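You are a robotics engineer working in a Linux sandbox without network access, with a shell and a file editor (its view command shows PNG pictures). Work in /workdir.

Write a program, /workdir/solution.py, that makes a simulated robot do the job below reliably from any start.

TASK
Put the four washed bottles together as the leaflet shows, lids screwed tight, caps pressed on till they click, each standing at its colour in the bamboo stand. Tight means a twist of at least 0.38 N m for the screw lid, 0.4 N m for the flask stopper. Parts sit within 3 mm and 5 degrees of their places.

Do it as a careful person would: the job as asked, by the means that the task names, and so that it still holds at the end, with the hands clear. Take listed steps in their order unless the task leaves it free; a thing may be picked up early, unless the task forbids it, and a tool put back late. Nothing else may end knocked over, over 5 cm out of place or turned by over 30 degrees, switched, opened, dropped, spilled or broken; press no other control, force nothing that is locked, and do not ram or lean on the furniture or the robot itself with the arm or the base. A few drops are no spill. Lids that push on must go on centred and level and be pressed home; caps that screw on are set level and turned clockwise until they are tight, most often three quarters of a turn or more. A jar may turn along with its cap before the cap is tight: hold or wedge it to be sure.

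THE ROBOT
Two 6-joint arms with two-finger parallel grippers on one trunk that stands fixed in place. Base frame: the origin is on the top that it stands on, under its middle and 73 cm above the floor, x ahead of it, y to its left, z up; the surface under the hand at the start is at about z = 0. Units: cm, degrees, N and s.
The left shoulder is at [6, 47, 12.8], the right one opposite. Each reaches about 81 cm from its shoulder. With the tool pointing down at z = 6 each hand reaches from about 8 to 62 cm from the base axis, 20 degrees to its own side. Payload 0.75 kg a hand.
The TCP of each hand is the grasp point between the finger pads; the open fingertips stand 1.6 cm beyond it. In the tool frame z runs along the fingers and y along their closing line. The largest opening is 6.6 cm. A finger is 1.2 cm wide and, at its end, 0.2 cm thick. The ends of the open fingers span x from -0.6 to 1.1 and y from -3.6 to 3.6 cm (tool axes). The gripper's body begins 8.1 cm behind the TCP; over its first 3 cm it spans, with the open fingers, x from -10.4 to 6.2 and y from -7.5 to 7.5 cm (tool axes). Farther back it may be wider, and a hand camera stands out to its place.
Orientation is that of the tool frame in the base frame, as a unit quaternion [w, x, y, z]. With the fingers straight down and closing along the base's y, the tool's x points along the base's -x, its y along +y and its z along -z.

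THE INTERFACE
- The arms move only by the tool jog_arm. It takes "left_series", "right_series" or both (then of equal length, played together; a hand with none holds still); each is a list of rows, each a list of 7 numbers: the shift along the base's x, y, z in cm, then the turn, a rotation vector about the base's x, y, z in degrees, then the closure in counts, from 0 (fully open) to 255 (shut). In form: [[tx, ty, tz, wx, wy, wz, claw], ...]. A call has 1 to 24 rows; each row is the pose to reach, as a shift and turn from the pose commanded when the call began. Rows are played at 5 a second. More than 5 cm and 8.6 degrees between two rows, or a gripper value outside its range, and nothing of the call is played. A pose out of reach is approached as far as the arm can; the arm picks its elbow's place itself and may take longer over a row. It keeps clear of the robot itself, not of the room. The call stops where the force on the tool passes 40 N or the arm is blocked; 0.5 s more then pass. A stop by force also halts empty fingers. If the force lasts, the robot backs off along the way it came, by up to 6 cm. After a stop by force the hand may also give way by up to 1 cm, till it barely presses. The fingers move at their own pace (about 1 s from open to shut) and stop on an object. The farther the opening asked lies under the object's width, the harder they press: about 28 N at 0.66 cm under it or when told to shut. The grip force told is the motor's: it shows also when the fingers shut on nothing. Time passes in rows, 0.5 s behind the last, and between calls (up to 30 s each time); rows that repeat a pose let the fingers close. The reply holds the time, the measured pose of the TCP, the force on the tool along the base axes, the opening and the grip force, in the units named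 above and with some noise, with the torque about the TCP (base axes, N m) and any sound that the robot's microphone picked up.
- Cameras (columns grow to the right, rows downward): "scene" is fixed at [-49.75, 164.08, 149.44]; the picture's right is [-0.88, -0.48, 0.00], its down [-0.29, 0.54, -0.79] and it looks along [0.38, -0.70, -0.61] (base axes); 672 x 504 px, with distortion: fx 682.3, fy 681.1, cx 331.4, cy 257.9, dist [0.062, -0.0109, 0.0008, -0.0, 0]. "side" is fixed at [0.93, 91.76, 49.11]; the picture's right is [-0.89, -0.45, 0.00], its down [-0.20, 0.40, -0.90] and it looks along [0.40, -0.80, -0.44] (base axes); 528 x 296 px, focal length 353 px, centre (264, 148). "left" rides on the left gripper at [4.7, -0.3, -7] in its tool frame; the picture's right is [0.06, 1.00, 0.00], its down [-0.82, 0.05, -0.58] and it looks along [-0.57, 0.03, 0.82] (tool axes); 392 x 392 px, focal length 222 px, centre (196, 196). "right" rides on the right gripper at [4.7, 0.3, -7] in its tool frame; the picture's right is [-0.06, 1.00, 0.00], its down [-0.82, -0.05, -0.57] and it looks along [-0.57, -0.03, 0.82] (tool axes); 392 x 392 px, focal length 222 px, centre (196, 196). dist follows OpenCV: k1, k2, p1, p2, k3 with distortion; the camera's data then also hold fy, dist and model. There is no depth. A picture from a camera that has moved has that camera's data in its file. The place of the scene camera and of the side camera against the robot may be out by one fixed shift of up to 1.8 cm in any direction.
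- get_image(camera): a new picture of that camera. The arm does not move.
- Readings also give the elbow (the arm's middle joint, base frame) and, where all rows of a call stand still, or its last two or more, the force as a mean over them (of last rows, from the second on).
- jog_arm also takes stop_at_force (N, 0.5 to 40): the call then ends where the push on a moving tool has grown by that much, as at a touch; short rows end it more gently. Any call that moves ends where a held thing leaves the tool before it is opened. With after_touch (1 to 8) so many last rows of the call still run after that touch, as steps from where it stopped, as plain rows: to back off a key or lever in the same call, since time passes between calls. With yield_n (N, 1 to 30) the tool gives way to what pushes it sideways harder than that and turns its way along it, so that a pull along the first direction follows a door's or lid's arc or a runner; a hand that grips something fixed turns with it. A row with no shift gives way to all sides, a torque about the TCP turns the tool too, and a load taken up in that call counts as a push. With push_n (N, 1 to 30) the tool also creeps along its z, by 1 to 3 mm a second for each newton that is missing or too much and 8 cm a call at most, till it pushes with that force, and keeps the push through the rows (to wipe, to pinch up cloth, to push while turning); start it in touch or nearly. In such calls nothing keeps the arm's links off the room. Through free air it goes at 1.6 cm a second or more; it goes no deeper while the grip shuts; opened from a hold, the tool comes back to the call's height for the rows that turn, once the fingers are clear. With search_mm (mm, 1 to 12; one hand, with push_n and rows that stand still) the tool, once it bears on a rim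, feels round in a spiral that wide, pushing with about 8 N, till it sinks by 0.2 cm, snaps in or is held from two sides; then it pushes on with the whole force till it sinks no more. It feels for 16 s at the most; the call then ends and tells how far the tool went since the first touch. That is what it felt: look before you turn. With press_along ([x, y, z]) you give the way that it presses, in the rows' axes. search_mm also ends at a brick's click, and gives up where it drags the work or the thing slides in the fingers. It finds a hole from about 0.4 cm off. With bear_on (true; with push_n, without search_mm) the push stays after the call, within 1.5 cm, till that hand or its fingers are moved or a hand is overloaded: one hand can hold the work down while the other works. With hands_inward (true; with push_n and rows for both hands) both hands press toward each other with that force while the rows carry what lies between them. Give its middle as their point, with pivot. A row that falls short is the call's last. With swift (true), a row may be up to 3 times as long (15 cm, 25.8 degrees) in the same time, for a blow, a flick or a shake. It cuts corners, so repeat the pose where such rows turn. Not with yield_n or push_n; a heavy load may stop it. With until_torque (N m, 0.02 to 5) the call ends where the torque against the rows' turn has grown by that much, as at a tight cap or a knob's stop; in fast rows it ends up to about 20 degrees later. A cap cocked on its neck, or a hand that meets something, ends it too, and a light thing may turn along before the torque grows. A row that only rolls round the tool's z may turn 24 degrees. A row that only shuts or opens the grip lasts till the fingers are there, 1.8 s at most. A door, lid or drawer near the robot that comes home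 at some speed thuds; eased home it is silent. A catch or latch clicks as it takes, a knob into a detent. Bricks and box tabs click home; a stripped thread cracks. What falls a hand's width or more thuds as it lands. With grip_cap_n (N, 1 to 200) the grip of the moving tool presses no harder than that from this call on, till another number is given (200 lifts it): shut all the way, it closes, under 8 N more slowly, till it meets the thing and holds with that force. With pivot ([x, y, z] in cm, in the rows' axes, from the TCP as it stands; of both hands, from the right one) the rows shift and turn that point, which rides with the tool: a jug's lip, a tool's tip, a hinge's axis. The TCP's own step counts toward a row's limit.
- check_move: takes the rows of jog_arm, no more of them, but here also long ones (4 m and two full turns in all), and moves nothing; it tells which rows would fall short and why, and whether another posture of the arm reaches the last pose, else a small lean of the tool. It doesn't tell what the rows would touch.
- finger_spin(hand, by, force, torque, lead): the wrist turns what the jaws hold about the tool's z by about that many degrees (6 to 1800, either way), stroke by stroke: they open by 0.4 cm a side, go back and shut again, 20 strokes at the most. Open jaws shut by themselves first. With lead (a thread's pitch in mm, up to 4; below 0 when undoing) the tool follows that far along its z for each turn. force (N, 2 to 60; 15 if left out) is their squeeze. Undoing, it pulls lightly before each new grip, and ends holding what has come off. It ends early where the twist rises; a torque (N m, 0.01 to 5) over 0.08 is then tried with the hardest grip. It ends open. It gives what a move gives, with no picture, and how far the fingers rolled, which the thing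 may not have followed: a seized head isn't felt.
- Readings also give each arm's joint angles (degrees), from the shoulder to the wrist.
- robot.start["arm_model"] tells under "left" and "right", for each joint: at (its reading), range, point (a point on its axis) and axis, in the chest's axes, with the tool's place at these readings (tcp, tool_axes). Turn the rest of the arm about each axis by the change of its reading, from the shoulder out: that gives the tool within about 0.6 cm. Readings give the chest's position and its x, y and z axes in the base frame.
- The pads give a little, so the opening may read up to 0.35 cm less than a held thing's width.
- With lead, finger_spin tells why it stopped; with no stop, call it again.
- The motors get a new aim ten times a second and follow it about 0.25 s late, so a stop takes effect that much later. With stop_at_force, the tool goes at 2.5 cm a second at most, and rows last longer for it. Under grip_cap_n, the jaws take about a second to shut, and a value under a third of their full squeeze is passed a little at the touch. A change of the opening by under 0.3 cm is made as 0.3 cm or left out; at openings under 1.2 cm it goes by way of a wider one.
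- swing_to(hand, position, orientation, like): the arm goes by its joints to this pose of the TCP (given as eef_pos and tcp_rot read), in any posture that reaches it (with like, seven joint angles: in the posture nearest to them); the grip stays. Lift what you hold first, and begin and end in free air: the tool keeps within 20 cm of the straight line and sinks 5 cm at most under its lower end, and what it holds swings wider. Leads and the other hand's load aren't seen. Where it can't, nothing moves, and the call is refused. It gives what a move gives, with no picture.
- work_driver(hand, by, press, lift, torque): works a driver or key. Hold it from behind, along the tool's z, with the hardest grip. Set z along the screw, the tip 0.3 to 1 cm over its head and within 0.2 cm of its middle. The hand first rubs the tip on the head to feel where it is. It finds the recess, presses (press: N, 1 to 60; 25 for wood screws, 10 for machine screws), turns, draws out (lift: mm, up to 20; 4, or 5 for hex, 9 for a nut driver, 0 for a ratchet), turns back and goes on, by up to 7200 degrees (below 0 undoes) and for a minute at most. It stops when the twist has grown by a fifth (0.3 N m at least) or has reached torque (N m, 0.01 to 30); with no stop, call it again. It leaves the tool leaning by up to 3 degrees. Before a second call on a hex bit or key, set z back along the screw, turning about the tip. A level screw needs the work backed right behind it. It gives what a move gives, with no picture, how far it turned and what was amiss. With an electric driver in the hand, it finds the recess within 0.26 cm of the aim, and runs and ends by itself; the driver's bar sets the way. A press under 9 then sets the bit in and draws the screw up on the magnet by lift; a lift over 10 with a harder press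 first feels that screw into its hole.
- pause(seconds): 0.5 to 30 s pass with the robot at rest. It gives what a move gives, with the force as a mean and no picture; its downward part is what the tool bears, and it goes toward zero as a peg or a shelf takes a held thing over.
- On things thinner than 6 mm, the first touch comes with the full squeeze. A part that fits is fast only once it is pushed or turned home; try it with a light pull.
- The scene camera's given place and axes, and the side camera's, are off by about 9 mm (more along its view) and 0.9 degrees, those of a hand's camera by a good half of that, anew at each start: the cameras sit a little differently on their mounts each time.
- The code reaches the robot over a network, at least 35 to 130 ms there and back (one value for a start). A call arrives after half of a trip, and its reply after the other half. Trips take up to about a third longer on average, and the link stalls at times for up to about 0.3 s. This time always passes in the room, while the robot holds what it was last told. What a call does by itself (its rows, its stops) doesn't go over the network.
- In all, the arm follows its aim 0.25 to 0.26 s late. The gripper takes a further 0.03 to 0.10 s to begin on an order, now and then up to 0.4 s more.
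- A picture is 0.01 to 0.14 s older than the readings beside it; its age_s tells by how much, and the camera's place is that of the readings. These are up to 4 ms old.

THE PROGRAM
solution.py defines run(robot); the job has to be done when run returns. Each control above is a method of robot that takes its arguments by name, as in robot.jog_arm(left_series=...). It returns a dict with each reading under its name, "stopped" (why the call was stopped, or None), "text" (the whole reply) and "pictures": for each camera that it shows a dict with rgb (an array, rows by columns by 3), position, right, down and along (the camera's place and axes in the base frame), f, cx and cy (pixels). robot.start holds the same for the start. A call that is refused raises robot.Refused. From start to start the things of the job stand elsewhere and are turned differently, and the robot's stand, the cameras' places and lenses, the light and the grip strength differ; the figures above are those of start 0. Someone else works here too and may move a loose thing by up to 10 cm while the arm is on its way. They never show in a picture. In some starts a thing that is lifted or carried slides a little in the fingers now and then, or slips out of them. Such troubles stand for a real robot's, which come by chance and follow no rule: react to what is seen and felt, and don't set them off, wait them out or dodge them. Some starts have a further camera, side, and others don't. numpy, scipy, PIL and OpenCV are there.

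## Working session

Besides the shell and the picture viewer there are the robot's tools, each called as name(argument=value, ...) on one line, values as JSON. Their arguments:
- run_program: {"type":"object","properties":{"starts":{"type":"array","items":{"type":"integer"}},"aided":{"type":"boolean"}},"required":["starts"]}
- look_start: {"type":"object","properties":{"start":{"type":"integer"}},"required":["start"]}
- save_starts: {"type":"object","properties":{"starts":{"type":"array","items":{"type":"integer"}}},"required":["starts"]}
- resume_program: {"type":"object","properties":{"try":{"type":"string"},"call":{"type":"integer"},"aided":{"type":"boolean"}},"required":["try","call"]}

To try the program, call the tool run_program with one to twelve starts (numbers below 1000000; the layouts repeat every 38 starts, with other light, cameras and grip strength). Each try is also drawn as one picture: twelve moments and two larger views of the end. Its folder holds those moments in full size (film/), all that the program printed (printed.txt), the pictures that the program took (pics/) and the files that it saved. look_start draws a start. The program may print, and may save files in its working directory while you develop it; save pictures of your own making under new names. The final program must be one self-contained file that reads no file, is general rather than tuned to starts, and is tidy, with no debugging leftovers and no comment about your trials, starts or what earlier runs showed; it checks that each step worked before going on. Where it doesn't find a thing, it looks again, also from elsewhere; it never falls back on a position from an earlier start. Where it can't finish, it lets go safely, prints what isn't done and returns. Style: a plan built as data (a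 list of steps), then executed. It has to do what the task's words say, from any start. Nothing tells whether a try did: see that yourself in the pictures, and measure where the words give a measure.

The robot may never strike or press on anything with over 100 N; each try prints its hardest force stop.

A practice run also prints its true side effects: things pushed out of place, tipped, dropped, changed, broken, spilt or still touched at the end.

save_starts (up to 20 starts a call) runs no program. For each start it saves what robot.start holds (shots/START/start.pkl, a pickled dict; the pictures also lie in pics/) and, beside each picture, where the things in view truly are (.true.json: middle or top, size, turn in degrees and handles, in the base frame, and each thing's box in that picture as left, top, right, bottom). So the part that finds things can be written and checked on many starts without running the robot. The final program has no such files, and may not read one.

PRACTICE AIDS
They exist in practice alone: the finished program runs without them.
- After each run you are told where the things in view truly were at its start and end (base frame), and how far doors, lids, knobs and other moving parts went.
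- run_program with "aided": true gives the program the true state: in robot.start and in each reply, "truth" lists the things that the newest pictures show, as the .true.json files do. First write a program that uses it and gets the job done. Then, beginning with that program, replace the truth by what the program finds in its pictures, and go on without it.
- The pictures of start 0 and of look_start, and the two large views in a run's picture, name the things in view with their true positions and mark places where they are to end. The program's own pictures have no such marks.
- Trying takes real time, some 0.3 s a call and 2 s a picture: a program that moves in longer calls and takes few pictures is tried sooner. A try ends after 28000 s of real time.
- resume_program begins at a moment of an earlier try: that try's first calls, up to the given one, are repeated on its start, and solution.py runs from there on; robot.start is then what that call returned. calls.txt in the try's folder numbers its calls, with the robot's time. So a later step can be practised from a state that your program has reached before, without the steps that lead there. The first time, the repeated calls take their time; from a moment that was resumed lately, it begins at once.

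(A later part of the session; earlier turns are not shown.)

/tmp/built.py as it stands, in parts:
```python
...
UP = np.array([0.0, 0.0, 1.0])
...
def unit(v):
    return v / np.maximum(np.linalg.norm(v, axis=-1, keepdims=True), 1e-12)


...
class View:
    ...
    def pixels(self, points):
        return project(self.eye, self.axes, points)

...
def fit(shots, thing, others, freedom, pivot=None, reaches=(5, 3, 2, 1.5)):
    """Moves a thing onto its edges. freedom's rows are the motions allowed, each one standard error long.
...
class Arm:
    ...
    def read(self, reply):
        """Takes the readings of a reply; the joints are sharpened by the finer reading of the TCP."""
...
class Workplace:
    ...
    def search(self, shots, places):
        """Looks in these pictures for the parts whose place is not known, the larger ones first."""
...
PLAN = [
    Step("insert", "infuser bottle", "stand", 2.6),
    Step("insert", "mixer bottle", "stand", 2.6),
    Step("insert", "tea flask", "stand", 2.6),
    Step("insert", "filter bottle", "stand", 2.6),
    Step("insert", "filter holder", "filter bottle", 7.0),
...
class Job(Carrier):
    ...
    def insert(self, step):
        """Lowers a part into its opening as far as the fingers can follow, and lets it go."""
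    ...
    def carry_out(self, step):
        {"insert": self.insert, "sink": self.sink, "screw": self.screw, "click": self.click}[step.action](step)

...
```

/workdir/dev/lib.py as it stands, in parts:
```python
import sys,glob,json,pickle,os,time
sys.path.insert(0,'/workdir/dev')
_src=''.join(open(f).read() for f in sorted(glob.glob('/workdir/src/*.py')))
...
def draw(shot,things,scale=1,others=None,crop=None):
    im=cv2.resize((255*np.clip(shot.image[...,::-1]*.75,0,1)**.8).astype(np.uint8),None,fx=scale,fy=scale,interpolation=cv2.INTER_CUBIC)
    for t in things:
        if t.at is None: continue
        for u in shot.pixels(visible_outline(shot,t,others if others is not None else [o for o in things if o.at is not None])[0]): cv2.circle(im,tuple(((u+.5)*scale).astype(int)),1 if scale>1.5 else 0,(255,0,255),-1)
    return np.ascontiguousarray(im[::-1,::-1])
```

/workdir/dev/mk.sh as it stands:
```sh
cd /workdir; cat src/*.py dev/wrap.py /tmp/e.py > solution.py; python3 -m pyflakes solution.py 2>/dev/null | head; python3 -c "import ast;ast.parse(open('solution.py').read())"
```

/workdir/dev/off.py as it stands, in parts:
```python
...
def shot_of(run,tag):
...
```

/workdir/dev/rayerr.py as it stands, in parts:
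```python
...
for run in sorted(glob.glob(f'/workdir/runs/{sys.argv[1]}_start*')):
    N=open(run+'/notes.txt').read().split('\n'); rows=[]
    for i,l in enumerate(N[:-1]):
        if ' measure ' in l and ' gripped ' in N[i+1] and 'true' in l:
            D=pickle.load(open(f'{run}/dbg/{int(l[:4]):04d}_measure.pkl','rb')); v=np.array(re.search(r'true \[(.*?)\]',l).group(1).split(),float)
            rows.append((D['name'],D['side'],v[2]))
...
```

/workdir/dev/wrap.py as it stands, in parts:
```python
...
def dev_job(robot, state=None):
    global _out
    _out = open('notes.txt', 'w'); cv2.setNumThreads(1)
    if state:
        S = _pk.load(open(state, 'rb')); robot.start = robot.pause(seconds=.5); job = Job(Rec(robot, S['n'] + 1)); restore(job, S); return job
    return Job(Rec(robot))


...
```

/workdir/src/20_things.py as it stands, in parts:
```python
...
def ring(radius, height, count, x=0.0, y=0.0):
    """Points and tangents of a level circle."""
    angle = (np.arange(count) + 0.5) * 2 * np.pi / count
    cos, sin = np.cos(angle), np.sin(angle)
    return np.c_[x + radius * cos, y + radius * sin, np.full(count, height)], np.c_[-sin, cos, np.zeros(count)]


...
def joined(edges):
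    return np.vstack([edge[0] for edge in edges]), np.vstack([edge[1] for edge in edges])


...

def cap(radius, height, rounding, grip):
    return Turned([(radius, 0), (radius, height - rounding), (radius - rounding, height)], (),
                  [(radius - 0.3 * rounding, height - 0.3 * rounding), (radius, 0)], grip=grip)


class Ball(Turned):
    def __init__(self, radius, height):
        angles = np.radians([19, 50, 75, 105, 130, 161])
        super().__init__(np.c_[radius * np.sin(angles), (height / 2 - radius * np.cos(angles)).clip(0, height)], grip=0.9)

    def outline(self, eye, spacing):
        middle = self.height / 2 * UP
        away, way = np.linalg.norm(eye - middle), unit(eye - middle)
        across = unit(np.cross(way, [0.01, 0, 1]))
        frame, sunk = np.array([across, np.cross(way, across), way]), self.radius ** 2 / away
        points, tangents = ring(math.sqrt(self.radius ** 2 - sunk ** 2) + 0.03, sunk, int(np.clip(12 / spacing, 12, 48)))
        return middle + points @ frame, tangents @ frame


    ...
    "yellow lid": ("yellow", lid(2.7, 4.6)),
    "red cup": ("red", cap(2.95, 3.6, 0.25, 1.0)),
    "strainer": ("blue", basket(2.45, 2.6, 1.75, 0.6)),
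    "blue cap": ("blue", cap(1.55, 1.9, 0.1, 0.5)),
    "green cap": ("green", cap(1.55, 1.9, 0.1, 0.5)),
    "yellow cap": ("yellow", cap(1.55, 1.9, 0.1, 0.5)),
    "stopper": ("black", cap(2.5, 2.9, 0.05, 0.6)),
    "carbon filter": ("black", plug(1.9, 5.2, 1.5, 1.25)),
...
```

View /tmp/m.png

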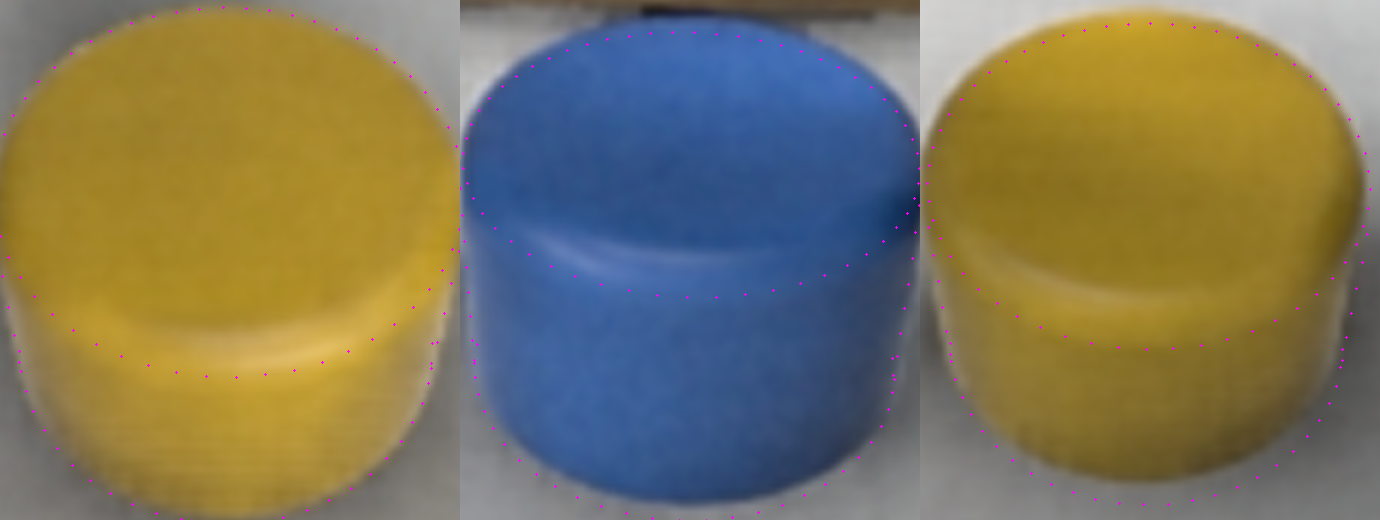

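```bash
cd /workdir && python3 - <<'E'
p='src/20_things.py'; s=open(p).read()
a=s.index('def cap(radius'); b=s.index('class Ball')
s=s[:a]+'''class Cap(Turned):
    """A cylinder with a rounded top edge, of which only the far side shows as an outline."""

    def __init__(self, radius, height, rounding, grip):
        super().__init__([(radius, 0), (radius, height - rounding), (radius - rounding, height)], (), [(radius, 0)], grip)
        self.rounding = rounding

    def outline(self, eye, spacing):
        rim, tangents = ring(self.radius - self.rounding, self.height - self.rounding, int(np.clip(7 * self.radius / spacing, 12, 56)))
        normals = unit(np.cross(tangents, eye - rim))
        far = normals[:, 2] > 0
        return joined([super().outline(eye, spacing), ((rim + self.rounding * normals)[far], tangents[far])])


'''+s[b:]
s=s.replace('cap(1.55, 1.9, 0.1, 0.5)','Cap(1.55, 1.9, 0.3, 0.5)').replace('cap(2.95, 3.6, 0.25, 1.0)','Cap(2.9, 3.5, 0.25, 1.0)').replace('cap(2.5, 2.9, 0.05, 0.6)','Cap(2.5, 2.9, 0.05, 0.6)')
s=s.replace('sunk ** 2) + 0.03','sunk ** 2) + 0.01')
open(p,'w').write(s)
E
cat > /tmp/t.py <<'E'
sys_=__import__('sys'); sys_.path.insert(0,'/workdir/dev')
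from off import *
ims=[]
for name,alts in ((' cap',[(1.55,1.9,.2),(1.55,1.9,.3),(1.55,1.9,.4),(1.53,1.9,.3)]),('red cup',[(2.9,3.5,.1),(2.9,3.5,.25),(2.9,3.5,.4),(2.95,3.6,.25),(2.95,3.55,.4),(2.93,3.55,.3)]),('stopper',[(2.5,2.9,.05),(2.5,2.9,.15),(2.5,2.9,.25),(2.52,2.9,.15)])):
  print(name,alts)
  for run in ['/workdir/runs/030_start3','/workdir/runs/030_start7','/workdir/runs/030_start5']:
    N=open(run+'/notes.txt').read().split('\n')
    ref=np.median([float(re.search(r'true \[(.*?)\]',l).group(1).split()[2]) for i,l in enumerate(N[:-1]) if ' measure ' in l and ' gripped ' in N[i+1] and 'true' in l])
    for i,l in enumerate(N[:-1]):
        if ' measure ' in l and ' gripped ' in N[i+1] and name in l:
            job,shot,t,D=shot_of(run,f'{int(l[:4]):04d}_measure'); out=[]
            for k,(r,h,rd) in enumerate(alts):
                p=replace(t,shape=Cap(r,h,rd,.5)); c,s,_=fit([shot],p,[],np.diag([.3,.3,.3,0,0,0])[:3],reaches=(3,2,1.5,1.5)); out.append('%5.2f(%.2f)'%(p.at[2],s))
                if k==1: P=p
            print('  ',run[-7:],D['side'][0],*out)
    if run[-1]=='7': im=draw(shot,[P],3); x,y=(392-shot.pixels(P.at+1.3*UP))*3; ims.append(cv2.getRectSubPix(im,(460,500),(x,y)))
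cv2.imwrite('/tmp/m.png',np.hstack(ims))
E
python3 /tmp/t.py
```

```text
 cap [(1.55, 1.9, 0.2), (1.55, 1.9, 0.3), (1.55, 1.9, 0.4), (1.53, 1.9, 0.3)]
   _start3 l -0.06(0.92)  0.03(0.96)  0.12(0.96)  0.11(0.94)
   _start3 l -0.08(0.93)  0.00(0.88)  0.08(0.86)  0.05(0.89)
   _start7 r -0.12(0.92) -0.02(0.94)  0.08(0.95)  0.05(0.92)
   _start7 r -0.14(0.92) -0.04(0.93)  0.06(0.90)  0.03(0.92)
   _start7 r -0.06(0.95) -0.00(0.95)  0.05(0.95)  0.04(0.95)
red cup [(2.9, 3.5, 0.1), (2.9, 3.5, 0.25), (2.9, 3.5, 0.4), (2.95, 3.6, 0.25), (2.95, 3.55, 0.4), (2.93, 3.55, 0.3)]
   _start3 l -0.03(0.76)  0.05(0.91)  0.13(0.94) -0.15(0.80) -0.01(0.94) -0.03(0.94)
   _start7 r -0.18(0.76) -0.08(0.78)  0.02(0.79) -0.28(0.74) -0.13(0.80) -0.16(0.77)
stopper [(2.5, 2.9, 0.05), (2.5, 2.9, 0.15), (2.5, 2.9, 0.25), (2.52, 2.9, 0.15)]
   _start3 r  0.10(0.91)  0.13(0.98)  0.15(0.97)  0.11(0.97)
   _start7 r -0.06(0.82)  0.01(0.83)  0.08(0.89) -0.03(0.85)
   _start5 r  0.03(0.75)  0.09(0.83)  0.15(0.86)  0.05(0.86)
```

View /tmp/m.png

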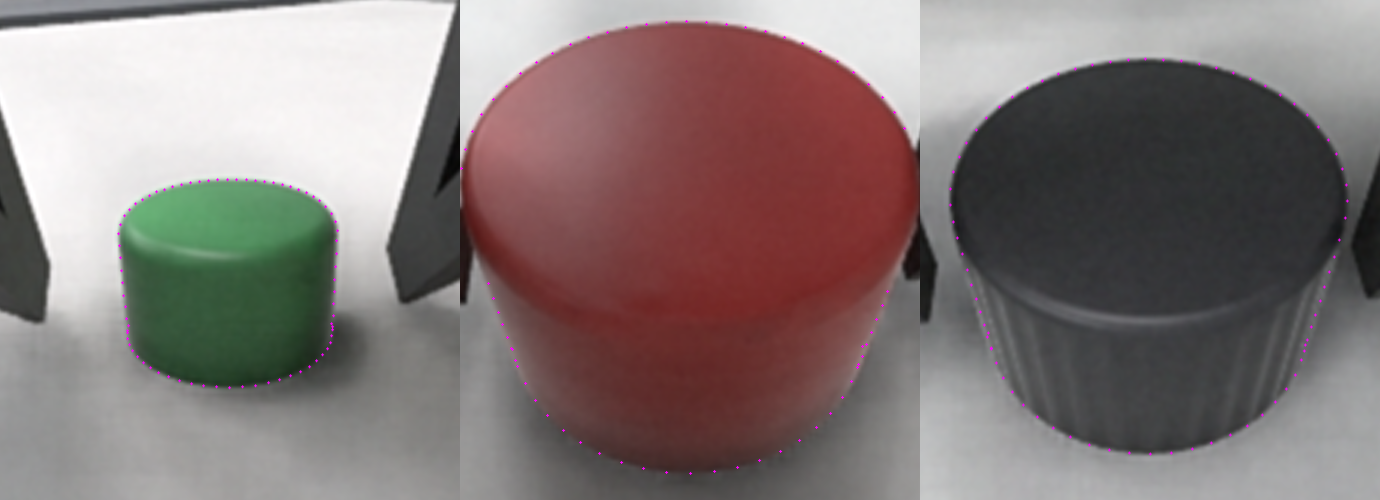

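```bash
cd /workdir && sed -i 's/Cap(1.55, 1.9, 0.3, 0.5)/Cap(1.55, 1.9, 0.33, 0.5)/; s/Cap(2.9, 3.5, 0.25, 1.0)/Cap(2.9, 3.5, 0.35, 1.0)/; s/Cap(2.5, 2.9, 0.05, 0.6)/Cap(2.5, 2.9, 0.15, 0.6)/' src/20_things.py && cat > dev/moved.py <<'E'
import sys,glob,re,numpy as np
for run in sorted(glob.glob(f'/workdir/runs/{sys.argv[1]}_start*')):
    N=open(run+'/notes.txt').read(); spots=[np.array(m.split(),float) for m in re.findall(r'set down [a-z ]+\[(.*?)\]',N)]
    n0=int(re.search(r'state 00 call (\d+)',N).group(1)) if 'state 00' in N else 0; known={}; out=[]
    for l in open(run+'/truth.txt'):
        n,L=eval(l)
        for name,c,size,tilt,yaw in L:
            if c is None: continue
            c=np.array(c); K=known.setdefault((name,size[0]),[]); low=c[2]<size[2]/2+.12
            if (low or tilt>8) and not any(np.linalg.norm(c-k)<.8 for k in K):
                if (K and n>n0 and (name!='spout cap' or len(K)>2) and not any(np.linalg.norm(c[:2]-s[:2])<1.2 for s in spots) and low) or tilt>12: out.append(f'{n} {name} {c} tilt {tilt} from {K[-1] if K else None}')
                K.append(c)
    print(run[-8:],*out[:6],sep='\n    ' if out else ' ')
E
python3 dev/moved.py 030; cat > dev/insp.py <<'E'
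import sys,glob,re,numpy as np
np.set_printoptions(precision=2,suppress=True,linewidth=190,floatmode='fixed')
R={}
for run in sorted(glob.glob(f'/workdir/runs/{sys.argv[1]}_start*')):
    for name,v,rest in re.findall(r'inspect ([a-z ]+) \[(.*?)\] ([-0-9. ]+)',open(run+'/notes.txt').read()):
        v=np.array(v.split(),float); R.setdefault(name if 'cap' not in name and 'lid' not in name and 'bottle' not in name else name.split()[-1],[]).append([np.hypot(*v[:2]),v[2],*map(float,rest.split())])
for n,r in R.items():
    r=np.array(r); print(f'{n:14s} n={len(r):3d} xy<{r[:,0].max():.2f} dz {r[:,1].min():.2f}..{r[:,1].max():.2f} lean<{r[:,2].max():.1f} match>{r[:,3].min():.2f} count>{r[:,4].min():.0f} share>{r[:,5].min():.2f}')
E
python3 dev/insp.py 030; grep -hE "twist|run down|set on" runs/030_start[357]/notes.txt | cut -c12-64 | awk '/set on/{printf "\n%s |",$0} /run down/{printf " R%s", $(NF-3)} /twist/{printf " %s:%s",$2,$3}'
```

```text
0_start0
0_start1
0_start2
    222 wire mixing ball [38.5  8.8  3. ] tilt 76 from [20.8 18.7  1.8]
_start20
    160 filter holder [42.6 51.3  4.1] tilt 0 from [39.7 46.3  4.1]
0_start3
0_start4
0_start5
0_start7
    239 wire mixing ball [ 37.5 -11.9   3. ] tilt 49 from [24.5 -9.1  1.8]
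    515 wire mixing ball [ 38.4 -12.3   3. ] tilt 48 from [ 37.5 -11.9   3. ]
bottle         n= 22 xy<0.26 dz -0.08..0.19 lean<1.1 match>0.33 count>62 share>0.42
tea flask      n=  8 xy<0.20 dz -0.16..0.00 lean<0.6 match>0.50 count>90 share>0.67
filter holder  n=  5 xy<0.12 dz -0.10..0.10 lean<0.8 match>0.64 count>70 share>0.84
tea basket     n=  5 xy<0.19 dz -0.01..0.30 lean<1.9 match>0.57 count>85 share>0.77
fruit basket   n=  5 xy<0.10 dz -0.05..0.13 lean<1.0 match>0.62 count>76 share>0.78
carbon filter  n=  5 xy<0.16 dz -0.06..0.04 lean<2.5 match>0.49 count>38 share>0.63
strainer       n=  5 xy<0.12 dz -0.04..0.11 lean<0.8 match>0.63 count>117 share>0.85
pip sieve      n=  5 xy<0.06 dz -0.16..-0.04 lean<1.2 match>0.45 count>13 share>0.62
lid            n=  8 xy<0.06 dz -0.14..0.04 lean<0.9 match>0.36 count>98 share>0.67
stopper        n=  3 xy<0.15 dz -0.10..-0.05 lean<1.1 match>0.50 count>75 share>0.74
cap            n=  4 xy<0.19 dz -0.03..0.13 lean<2.4 match>0.37 count>35 share>0.52
red cup        n=  2 xy<0.08 dz -0.06..0.01 lean<2.6 match>0.46 count>71 share>0.78

 set on [0.04 -0.08 -0.89] | R160 R160 R160 9.60:0.18 10.20:0.29 10.80:0.38 11.40:0.55 11.40:0.51 11.40:0.22 12.00:0.35 12.50:0.57 12.50:0.82
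 set on [-0.03 0.20 -0.83] | R0.12 R0.06 R0.08 R0.15 9.60:0.25 10.20:0.30 10.80:0.40 11.40:0.44 12.00:0.57 12.00:0.61 12.00:0.71
 set on [-0.00 -0.12 -0.94] | R0.15 R0.13 R0.13 R0.12 R0.31 9.60:0.27 10.20:0.27 10.80:0.23 11.40:0.17 12.00:0.15 12.50:0.37 12.50:0.37 12.50:0.40 12.50:0.11 12.50:0.15 12.50:0.26 12.50:0.45 12.50:0.48 12.50:0.55 R0.30 9.60:0.29 10.20:0.25 10.80:0.25 11.40:0.15 12.00:0.31 12.60:0.36 12.86:0.47 12.86:0.19 12.86:0.21 12.86:0.37 12.86:0.36 12.86:0.65 12.86:0.29 12.86:0.06 R0.28 9.60:0.24 10.20:0.21 10.80:0.30 11.40:0.26 12.00:0.36 12.60:0.25 13.20:0.16 13.21:0.30 13.21:0.55 13.21:0.41 13.21:0.14 13.21:0.19 13.21:0.37 13.21:0.66 R0.24 9.60:0.28 10.20:0.29 10.80:0.26 11.40:0.22 12.00:0.17 12.60:0.29 13.20:0.47 13.57:0.61 13.57:0.54 13.57:0.55 13.57:0.14 13.57:0.17 13.57:0.52 13.57:0.74
 set on [0.07 0.10 -0.75] | R0.11 R0.05 R0.17 9.60:0.09 10.20:0.14 10.80:0.29 11.40:0.44 12.00:0.65 12.00:0.73
 set on [0.04 0.03 -0.71] | R160 R160 R160 9.60:0.16 10.20:0.22 10.80:0.46 11.40:0.80
 set on [-0.04 -0.16 -0.73] | R0.14 R0.11 R0.14 R0.12 R0.09 9.60:0.11 10.20:0.11 10.80:0.10 11.40:0.12 12.00:0.44 12.50:0.68
 set on [-0.03 -0.09 -0.85] | R0.05 R0.07 R0.17 9.60:0.29 10.20:0.19 10.80:0.36 11.40:0.42 12.00:0.56 12.00:0.68
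 set on [0.09 0.04 -0.78] | R160 R160 R160 9.60:0.12 10.20:0.21 10.80:0.42 11.40:0.69
 set on [0.07 0.09 -0.86] | R0.07 R0.08 R0.05 R0.17 9.60:0.28 10.20:0.75
 set on [0.02 0.03 -0.83] | R0.09 R0.08 R0.29 9.60:0.09 10.20:0.14 10.80:0.17 11.40:0.45 12.00:0.58 12.00:0.73
 set on [0.02 0.07 -0.90] | R120 R120 R120 R120 9.60:0.52 9.60:0.17 10.20:0.09 10.80:0.70
```

```bash
cd /workdir && cat > dev/lidyaw.py <<'E'
import sys,glob,re,numpy as np
B={'screw lid5.6':'infuser bottle','screw lid5.8':'mixer bottle','screw lid5.4':'filter bottle','flask stopper5.0':'tea flask'}
for run in sorted(glob.glob(f'/workdir/runs/{sys.argv[1]}_start*')):
    R={}; N=open(run+'/notes.txt').read().split('\n'); tw=[(int(l[:4]),float(l.split()[4])) for l in N if ' twist ' in l]
    for l in open(run+'/truth.txt'):
        n,L=eval(l); D={t[0]:t for t in L}
        for name,c,size,tilt,yaw in L:
            k=name+str(size and size[0])
            if k in B and B[k] in D and np.hypot(*(np.array(c)-D[B[k]][1])[:2])<.6 and c[2]-D[B[k]][1][2]<9.95:
                r=R.setdefault(B[k],[]); y=(D[B[k]][4]-yaw)%360
                if r: y=r[-1][1]+(y-r[-1][1]+30)%360-30
                r.append((n,y))
    for b,r in R.items():
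        out=[]; 
        for (n0,y0),(n1,y1) in zip(r,r[1:]):
            t=[x for m,x in tw if n0<m<n1]
            if y1-r[0][1]>380 and (not out or t or abs(y1-y0)>1.5): out.append(f"{y1-r[0][1]:.0f}"+(f"({max(t):.2f})" if t else ''))
        print(run[-7:],b[:6],*out[:9],'| end %.0f'%np.median([y-r[0][1] for n,y in r[-3:]]))
E
python3 dev/lidyaw.py 030
```

```text
_start3 mixer  422 429 438(0.55) 441(0.65) 441(0.66) 444(0.74) 444(0.73) | end 444
_start3 infuse 452 457(0.73) | end 457
_start3 tea fl | end 0
_start5 mixer  429 440(0.68) | end 440
_start5 tea fl | end 0
_start7 mixer  427 443(0.73) 443(0.70) | end 442
_start7 infuse 452 454(0.70) | end 454
```

```bash
cd /workdir && grep -E "STEP|twist|run down|   t |set on" runs/029_start11/notes.txt | cut -c12-150 | awk '/twist/{printf " %s:%s",$2,$3; next} /run down/{printf "\n R %s", $0; next} {printf " %s", $0} /STEP/{printf "\n"}' | sed 's/| stand.*t[0-9]*//; s/  */ /g' | cut -c1-260 | head -32
```

```text
 STEP yellow lid

 R run down yellow lid left 0.21 160 0.04 [-0.32 -0.14 -0.29] t yellow [45.2, 24.6, 19.1] y136 t1 | filter [45.3, 24.5, 9.3] y171 t1 
 R run down yellow lid left 0.38 160 0.09 [-0.23 -0.17 -0.28] t yellow [45.3, 24.6, 19.0] y-25 t1 | filter [45.4, 24.6, 9.3] y169 t1 
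 R run down yellow lid left 0.12 160 0.16 [-0.40 -0.22 -0.25] t yellow [45.0, 24.4, 18.8] y174 t1 | filter [45.2, 24.4, 9.3] y143 t1 opper

 R run down stopper left 0.07 160 0.05 [-0.43 -0.17 -0.19] t stoppe [43.5, 15.9, 17.8] y-173 t1 | tea fl [43.6, 15.8, 9.1] y-177 t1 
 R run down stopper left 0.08 160 0.11 [-0.12 -0.12 -0.28] t stoppe [43.9, 15.5, 17.6] y27 t0 | tea fl [43.9, 15.5, 9.1] y176 t0 
 R run down stopper left 0.19 140 0.15 [-0.17 0.02 -0.21] t stoppe [43.9, 15.5, 17.4] y-113 t0 | tea fl [43.9, 15.5, 9.1] y175 t0 
 R run down stopper left 0.07 140 0.16 [-0.09 -0.12 -0.15] t stoppe [43.7, 15.4, 17.4] y108 t0 | tea fl [43.7, 15.4, 9.1] y37 t0 STEP blue lid

 R run down blue lid left 23.88 100 0.11 [-0.11 -0.21 -0.13] t blue l [42.1, 6.5, 17.1] y153 t1 | mixer [42.2, 6.5, 8.3] y134 t1 
 R run down blue lid left 16.11 80 0.11 [-0.18 -0.21 -0.15] t blue l [42.2, 6.4, 17.1] y74 t1 | mixer [42.3, 6.5, 8.3] y133 t1 
 R run down blue lid left 15.79 80 0.14 [-0.27 -0.18 -0.07] t blue l [42.1, 6.4, 17.0] y-5 t1 | mixer [42.2, 6.5, 8.3] y132 t1 
 R run down blue lid left 15.99 80 0.11 [-0.20 -0.30 -0.11] t blue l [42.4, 6.4, 16.9] y-84 t1 | mixer [42.4, 6.6, 8.3] y132 t1 
 R run down blue lid left 16.08 80 0.10 [-0.22 -0.31 -0.11] t blue l [42.3, 6.5, 16.8] y-163 t1 | mixer [42.3, 6.6, 8.3] y131 t1 
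 R run down blue lid left 16.29 80 0.28 [-0.15 -0.17 -0.11] t blue l [42.4, 6.6, 16.8] y119 t0 | mixer [42.4, 6.6, 8.3] y78 t0 STEP green lid

 R run down green lid right 32.29 100 0.13 [0.39 -0.23 -0.10] t green [40.8, -2.0, 18.2] y-84 t0 | infuse [40.7, -2.0, 8.8] y-60 t0 
 R run down green lid right 32.19 100 0.18 [0.48 -0.14 -0.13] t green [41.0, -2.0, 18.1] y177 t1 | infuse [40.8, -2.0, 8.8] y-62 t1 
 R run down green lid right 32.19 110 0.17 [0.45 -0.19 -0.15] t green [40.9, -2.1, 18.0] y68 t1 | infuse [40.8, -2.0, 8.8] y-65 t1 
 R run down green lid right 32.14 120 0.17 [0.42 -0.19 -0.21] t green [40.8, -2.0, 17.8] y-52 t0 | infuse [40.8, -2.0, 8.8] y-67 t0 
 R run down green lid right 31.91 120 0.31 [0.26 -0.15 -0.06] t green [40.9, -2.0, 17.8] y-171 t1 | infuse [40.8, -2.0, 8.8] y-151 t1 STEP yellow cap
 STEP red cup
 STEP blue cap
```

```bash
cd /workdir && grep "state 09\|state 13" runs/030_start7/notes.txt; cat > /tmp/e.py <<'E'
TRU=True
def run(robot):
    job=dev_job(robot,'/workdir/runs/030_start7/state_09.pkl')
    try:
        job.carry_out(PLAN[13])
    except Exception: print(_tb.format_exc()[-300:])
E
sh dev/mk.sh; python3 - <<'E'
for run in ('030_start3','030_start7','030_start5'):
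    out=[]
    for l in open(f'/workdir/runs/{run}/truth.txt'):
        n,L=eval(l); D={t[0]+(str(t[2][0]) if t[0]=='screw lid' else ''):t for t in L}
        if 'strainer' in D and 'mixer bottle' in D and D['strainer'][1][2]>15 and 'screw lid5.8' in D and 15<D['screw lid5.8'][1][2]<17.4:
            o=f"{(D['mixer bottle'][4]-D['screw lid5.8'][4])%360:.0f}/{(D['mixer bottle'][4]-D['strainer'][4])%360:.0f}(z{D['screw lid5.8'][1][2]})"
            if not out or out[-1]!=o: out.append(o)
    print(run,*out[:16])
E
```

```text
== state 09 call 282 cpu 23
== state 13 call 474 cpu 31
030_start3 294/170(z17.2) 51/170(z17.1) 166/170(z17.0) 264/171(z16.9) 356/170(z16.8) 3/171(z16.7) 12/169(z16.7) 15/168(z16.7) 16/169(z16.7) 18/168(z16.7) 18/166(z16.7)
030_start7 104/225(z17.2) 258/224(z17.1) 51/224(z16.9) 171/224(z16.7) 187/224(z16.7) 186/224(z16.7)
030_start5 243/154(z17.2) 39/154(z17.0) 196/155(z16.9) 312/154(z16.7) 323/156(z16.7)
```

resume_program(try="030_start7", call=282, aided=true)

```text
start 7: the program ran to its end; ended at 477 s after 89 calls; force stops 0; side effects: none; picture: runs/031_start7/film.png
truly, at the start (base frame, cm): bamboo bottle stand middle [37.3, -16.5, 1.7], turned -96.0 degrees; infuser bottle middle [49.0, 18.2, 8.0], turned 151.0 degrees; fruit basket middle [24.3, -53.6, 4.9], turned -67.0 degrees; pip sieve middle [23.0, 7.3, 1.3], turned -91.0 degrees; mixer bottle middle [44.2, -48.9, 7.5], turned -31.0 degrees; wire mixing ball middle [24.5, -9.1, 1.8], turned -33.0 degrees; strainer middle [13.9, -29.4, 1.3], turned 177.0 degrees; tea flask middle [58.2, 15.4, 8.3], turned 21.0 degrees; tea basket middle [12.9, 23.2, 3.6], turned 56.0 degrees; filter bottle middle [53.9, -44.5, 8.5], turned -97.0 degrees; filter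 holder middle [66.4, 19.8, 4.1], turned 109.0 degrees; carbon filter middle [40.6, -62.1, 2.6], turned -96.0 degrees; screw lid middle [34.4, -46.0, 2.3], turned -109.0 degrees; spout cap middle [35.2, 12.3, 1.0], turned -116.0 degrees; screw lid middle [32.6, 20.2, 2.2], turned -21.0 degrees; spout cap middle [24.4, -29.2, 1.0], turned 8.0 degrees
truly, at the end (base frame, cm): bamboo bottle stand middle [37.4, -16.5, 1.7], turned -96.0 degrees; infuser bottle middle [39.1, -3.0, 8.8], turned 129.0 degrees; fruit basket middle [39.0, -3.0, 13.2], turned 6.0 degrees; pip sieve middle [23.0, 7.3, 1.3], turned -91.0 degrees; mixer bottle middle [38.3, -12.1, 8.3], turned -47.0 degrees; wire mixing ball middle [37.8, -12.6, 3.0], turned -135.0 degrees; strainer middle [13.9, -29.4, 1.3], turned 177.0 degrees; tea flask middle [37.2, -21.2, 9.1], turned -64.0 degrees; tea basket middle [37.2, -21.1, 14.9], turned 4.0 degrees; filter bottle middle [36.1, -30.0, 9.3], turned -74.0 degrees; filter holder middle [36.1, -30.0, 14.9], turned 15.0 degrees; carbon filter middle [36.1, -30.1, 18.0], turned -45.0 degrees; screw lid middle [34.4, -46.0, 2.3], turned -109.0 degrees; spout cap middle [35.2, 12.3, 1.0], turned -116.0 degrees; screw lid middle [38.3, -12.1, 16.7], turned 136.0 degrees; spout cap middle [24.4, -29.2, 1.0], turned 8.0 degrees
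```

```bash
cd /workdir && grep -E "STEP|twist|run down|   t |set on" runs/031_start7/notes.txt | cut -c12-150 | awk '/twist/{printf " %s:%s",$2,$3; next} /run down/{printf "\n R %s", $0; next} {printf " %s", $0} /STEP/{printf "\n"}' | sed 's/| stand[^|]*t[0-9]* *$//; s/  */ /g' | cut -c1-330; python3 dev/lidyaw.py 031; tail -1 runs/031_start7/log.txt | cut -c1-100
```

```text
 set on [0.04 -0.02 -0.70]
 R run down blue lid right 0.14 160 0.05 [0.05 -0.33 -0.14] t blue l [38.3, -12.5, 17.1] y125 t2 | mixer [38.3, -12.2, 8.4] y17 t2 
 R run down blue lid right 0.26 160 0.09 [0.18 -0.41 -0.14] t blue l [38.3, -12.5, 16.9] y-35 t2 | mixer [38.3, -12.2, 8.4] y13 t2 
 R run down blue lid right 0.05 160 0.18 [-0.04 -0.32 -0.07] t blue l [38.3, -12.5, 16.8] y166 t2 | mixer [38.3, -12.2, 8.4] y-32 t2 | stand [37.4, -16.5, 1.7] y-96 t0 9.60:0.04 10.20:0.23 10.80:0.33 11.40:0.40 12.00:0.54 12.00:0.72 t blue l [34.9, -11.8, 16.9] y138 t13 | mixer [36.8, -12.0, 8.7] y-46 t13 
_start7 mixer  428 | end 427
371 t476.7 jog_arm right rows 1 {} p [38.63, -11.89, 21.04] F [0.1, 0.8, -2.5] T [0.14, -0.15, 0.01]
```

```bash
cd /workdir && awk '$1>=140 && $1<=172' runs/030_start20/notes.txt | cut -c1-120 | head -14; python3 - <<'E'
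for l in open('/workdir/runs/030_start20/truth.txt'):
    n,L=eval(l)
    for t in L:
        if t[0]=='filter holder' and 60<n<165: print(n,t[1],end='; ')
E
```

```text
 140  193.1 gripped filter bottle 4.45 4.60 [0.08 0.01 -0.10]
 142  194.5 held filter bottle [0.00 0.03 -0.05] [-0.07 0.18 0.03] 0.59 | true [-0.43 0.06 0.05] tilt 0 yaw 147.0
 144  197.2 held filter bottle [0.00 -0.01 -0.02] [0.01 0.06 -0.00] 0.47 | true [-0.43 0.04 -0.12] tilt 0 yaw 171.0
 144  197.2 measure stand [0.07 0.01 0.06] 0.75 111.86 0.91 | true [-0.35 0.02 -0.06] tilt 0 yaw -90.0
 149  202.1 held filter bottle [0.01 0.04 0.04] [-0.14 0.08 0.06] 0.45 | true [-0.42 -0.04 0.00] tilt 0 yaw 171.0
 149  202.1 measure stand [-0.01 0.01 -0.07] 0.76 77.04 0.91 | true [-0.34 0.01 0.01] tilt 0 yaw -90.0
 153  206.2 lower filter bottle [0.09 -0.14 -0.17] [7.30 7.20 1.20]
 154  207.6 lower filter bottle [-0.11 -0.04 -0.01] [5.30 4.90 1.30]
 157  210.9 measure stand [-0.01 0.06 0.01] 0.77 70.09 0.96 | true [-0.33 -0.05 0.00] tilt 0 yaw -90.0
 157  210.9 inspect filter bottle [-0.12 -0.15 0.19] 0.69 0.38 70.26 0.54 | true [-0.36 -0.09 -0.19] tilt 0 yaw 171.0
 157  210.9 STEP filter holder
 157  210.9 plan filter holder 8.87 left 47.00 None
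 160  218.4 measure filter holder [0.06 0.36 0.02] 0.08 14.46 0.09 
 162  221.4 search filter holder [43.08 51.29 0.00] 0.55
62 [39.7, 46.3, 4.1]; 66 [39.7, 46.3, 4.1]; 75 [39.7, 46.3, 4.1]; 78 [39.7, 46.3, 4.1]; 81 [39.7, 46.3, 4.1]; 84 [39.7, 46.3, 4.1]; 87 [39.7, 46.3, 4.1]; 93 [39.7, 46.3, 4.1]; 98 [39.7, 46.3, 4.1]; 102 [39.7, 46.3, 4.1]; 105 [39.7, 46.3, 4.1]; 110 [39.7, 46.3, 4.1]; 112 [39.7, 46.3, 4.1]; 115 [39.7, 46.3, 4.1]; 118 [39.7, 46.3, 4.1]; 125 [39.7, 46.3, 4.1]; 132 [39.7, 46.3, 4.1]; 135 [39.7, 46.3, 4.1]; 139 [39.7, 46.3, 4.1]; 142 [39.7, 46.3, 4.1]; 144 [39.7, 46.3, 4.1]; 149 [39.7, 46.3, 4.1]; 157 [39.7, 46.3, 4.1]; 160 [42.6, 51.3, 4.1]; 162 [42.6, 51.3, 4.1]; 164 [42.6, 51.3, 4.1]; 
```

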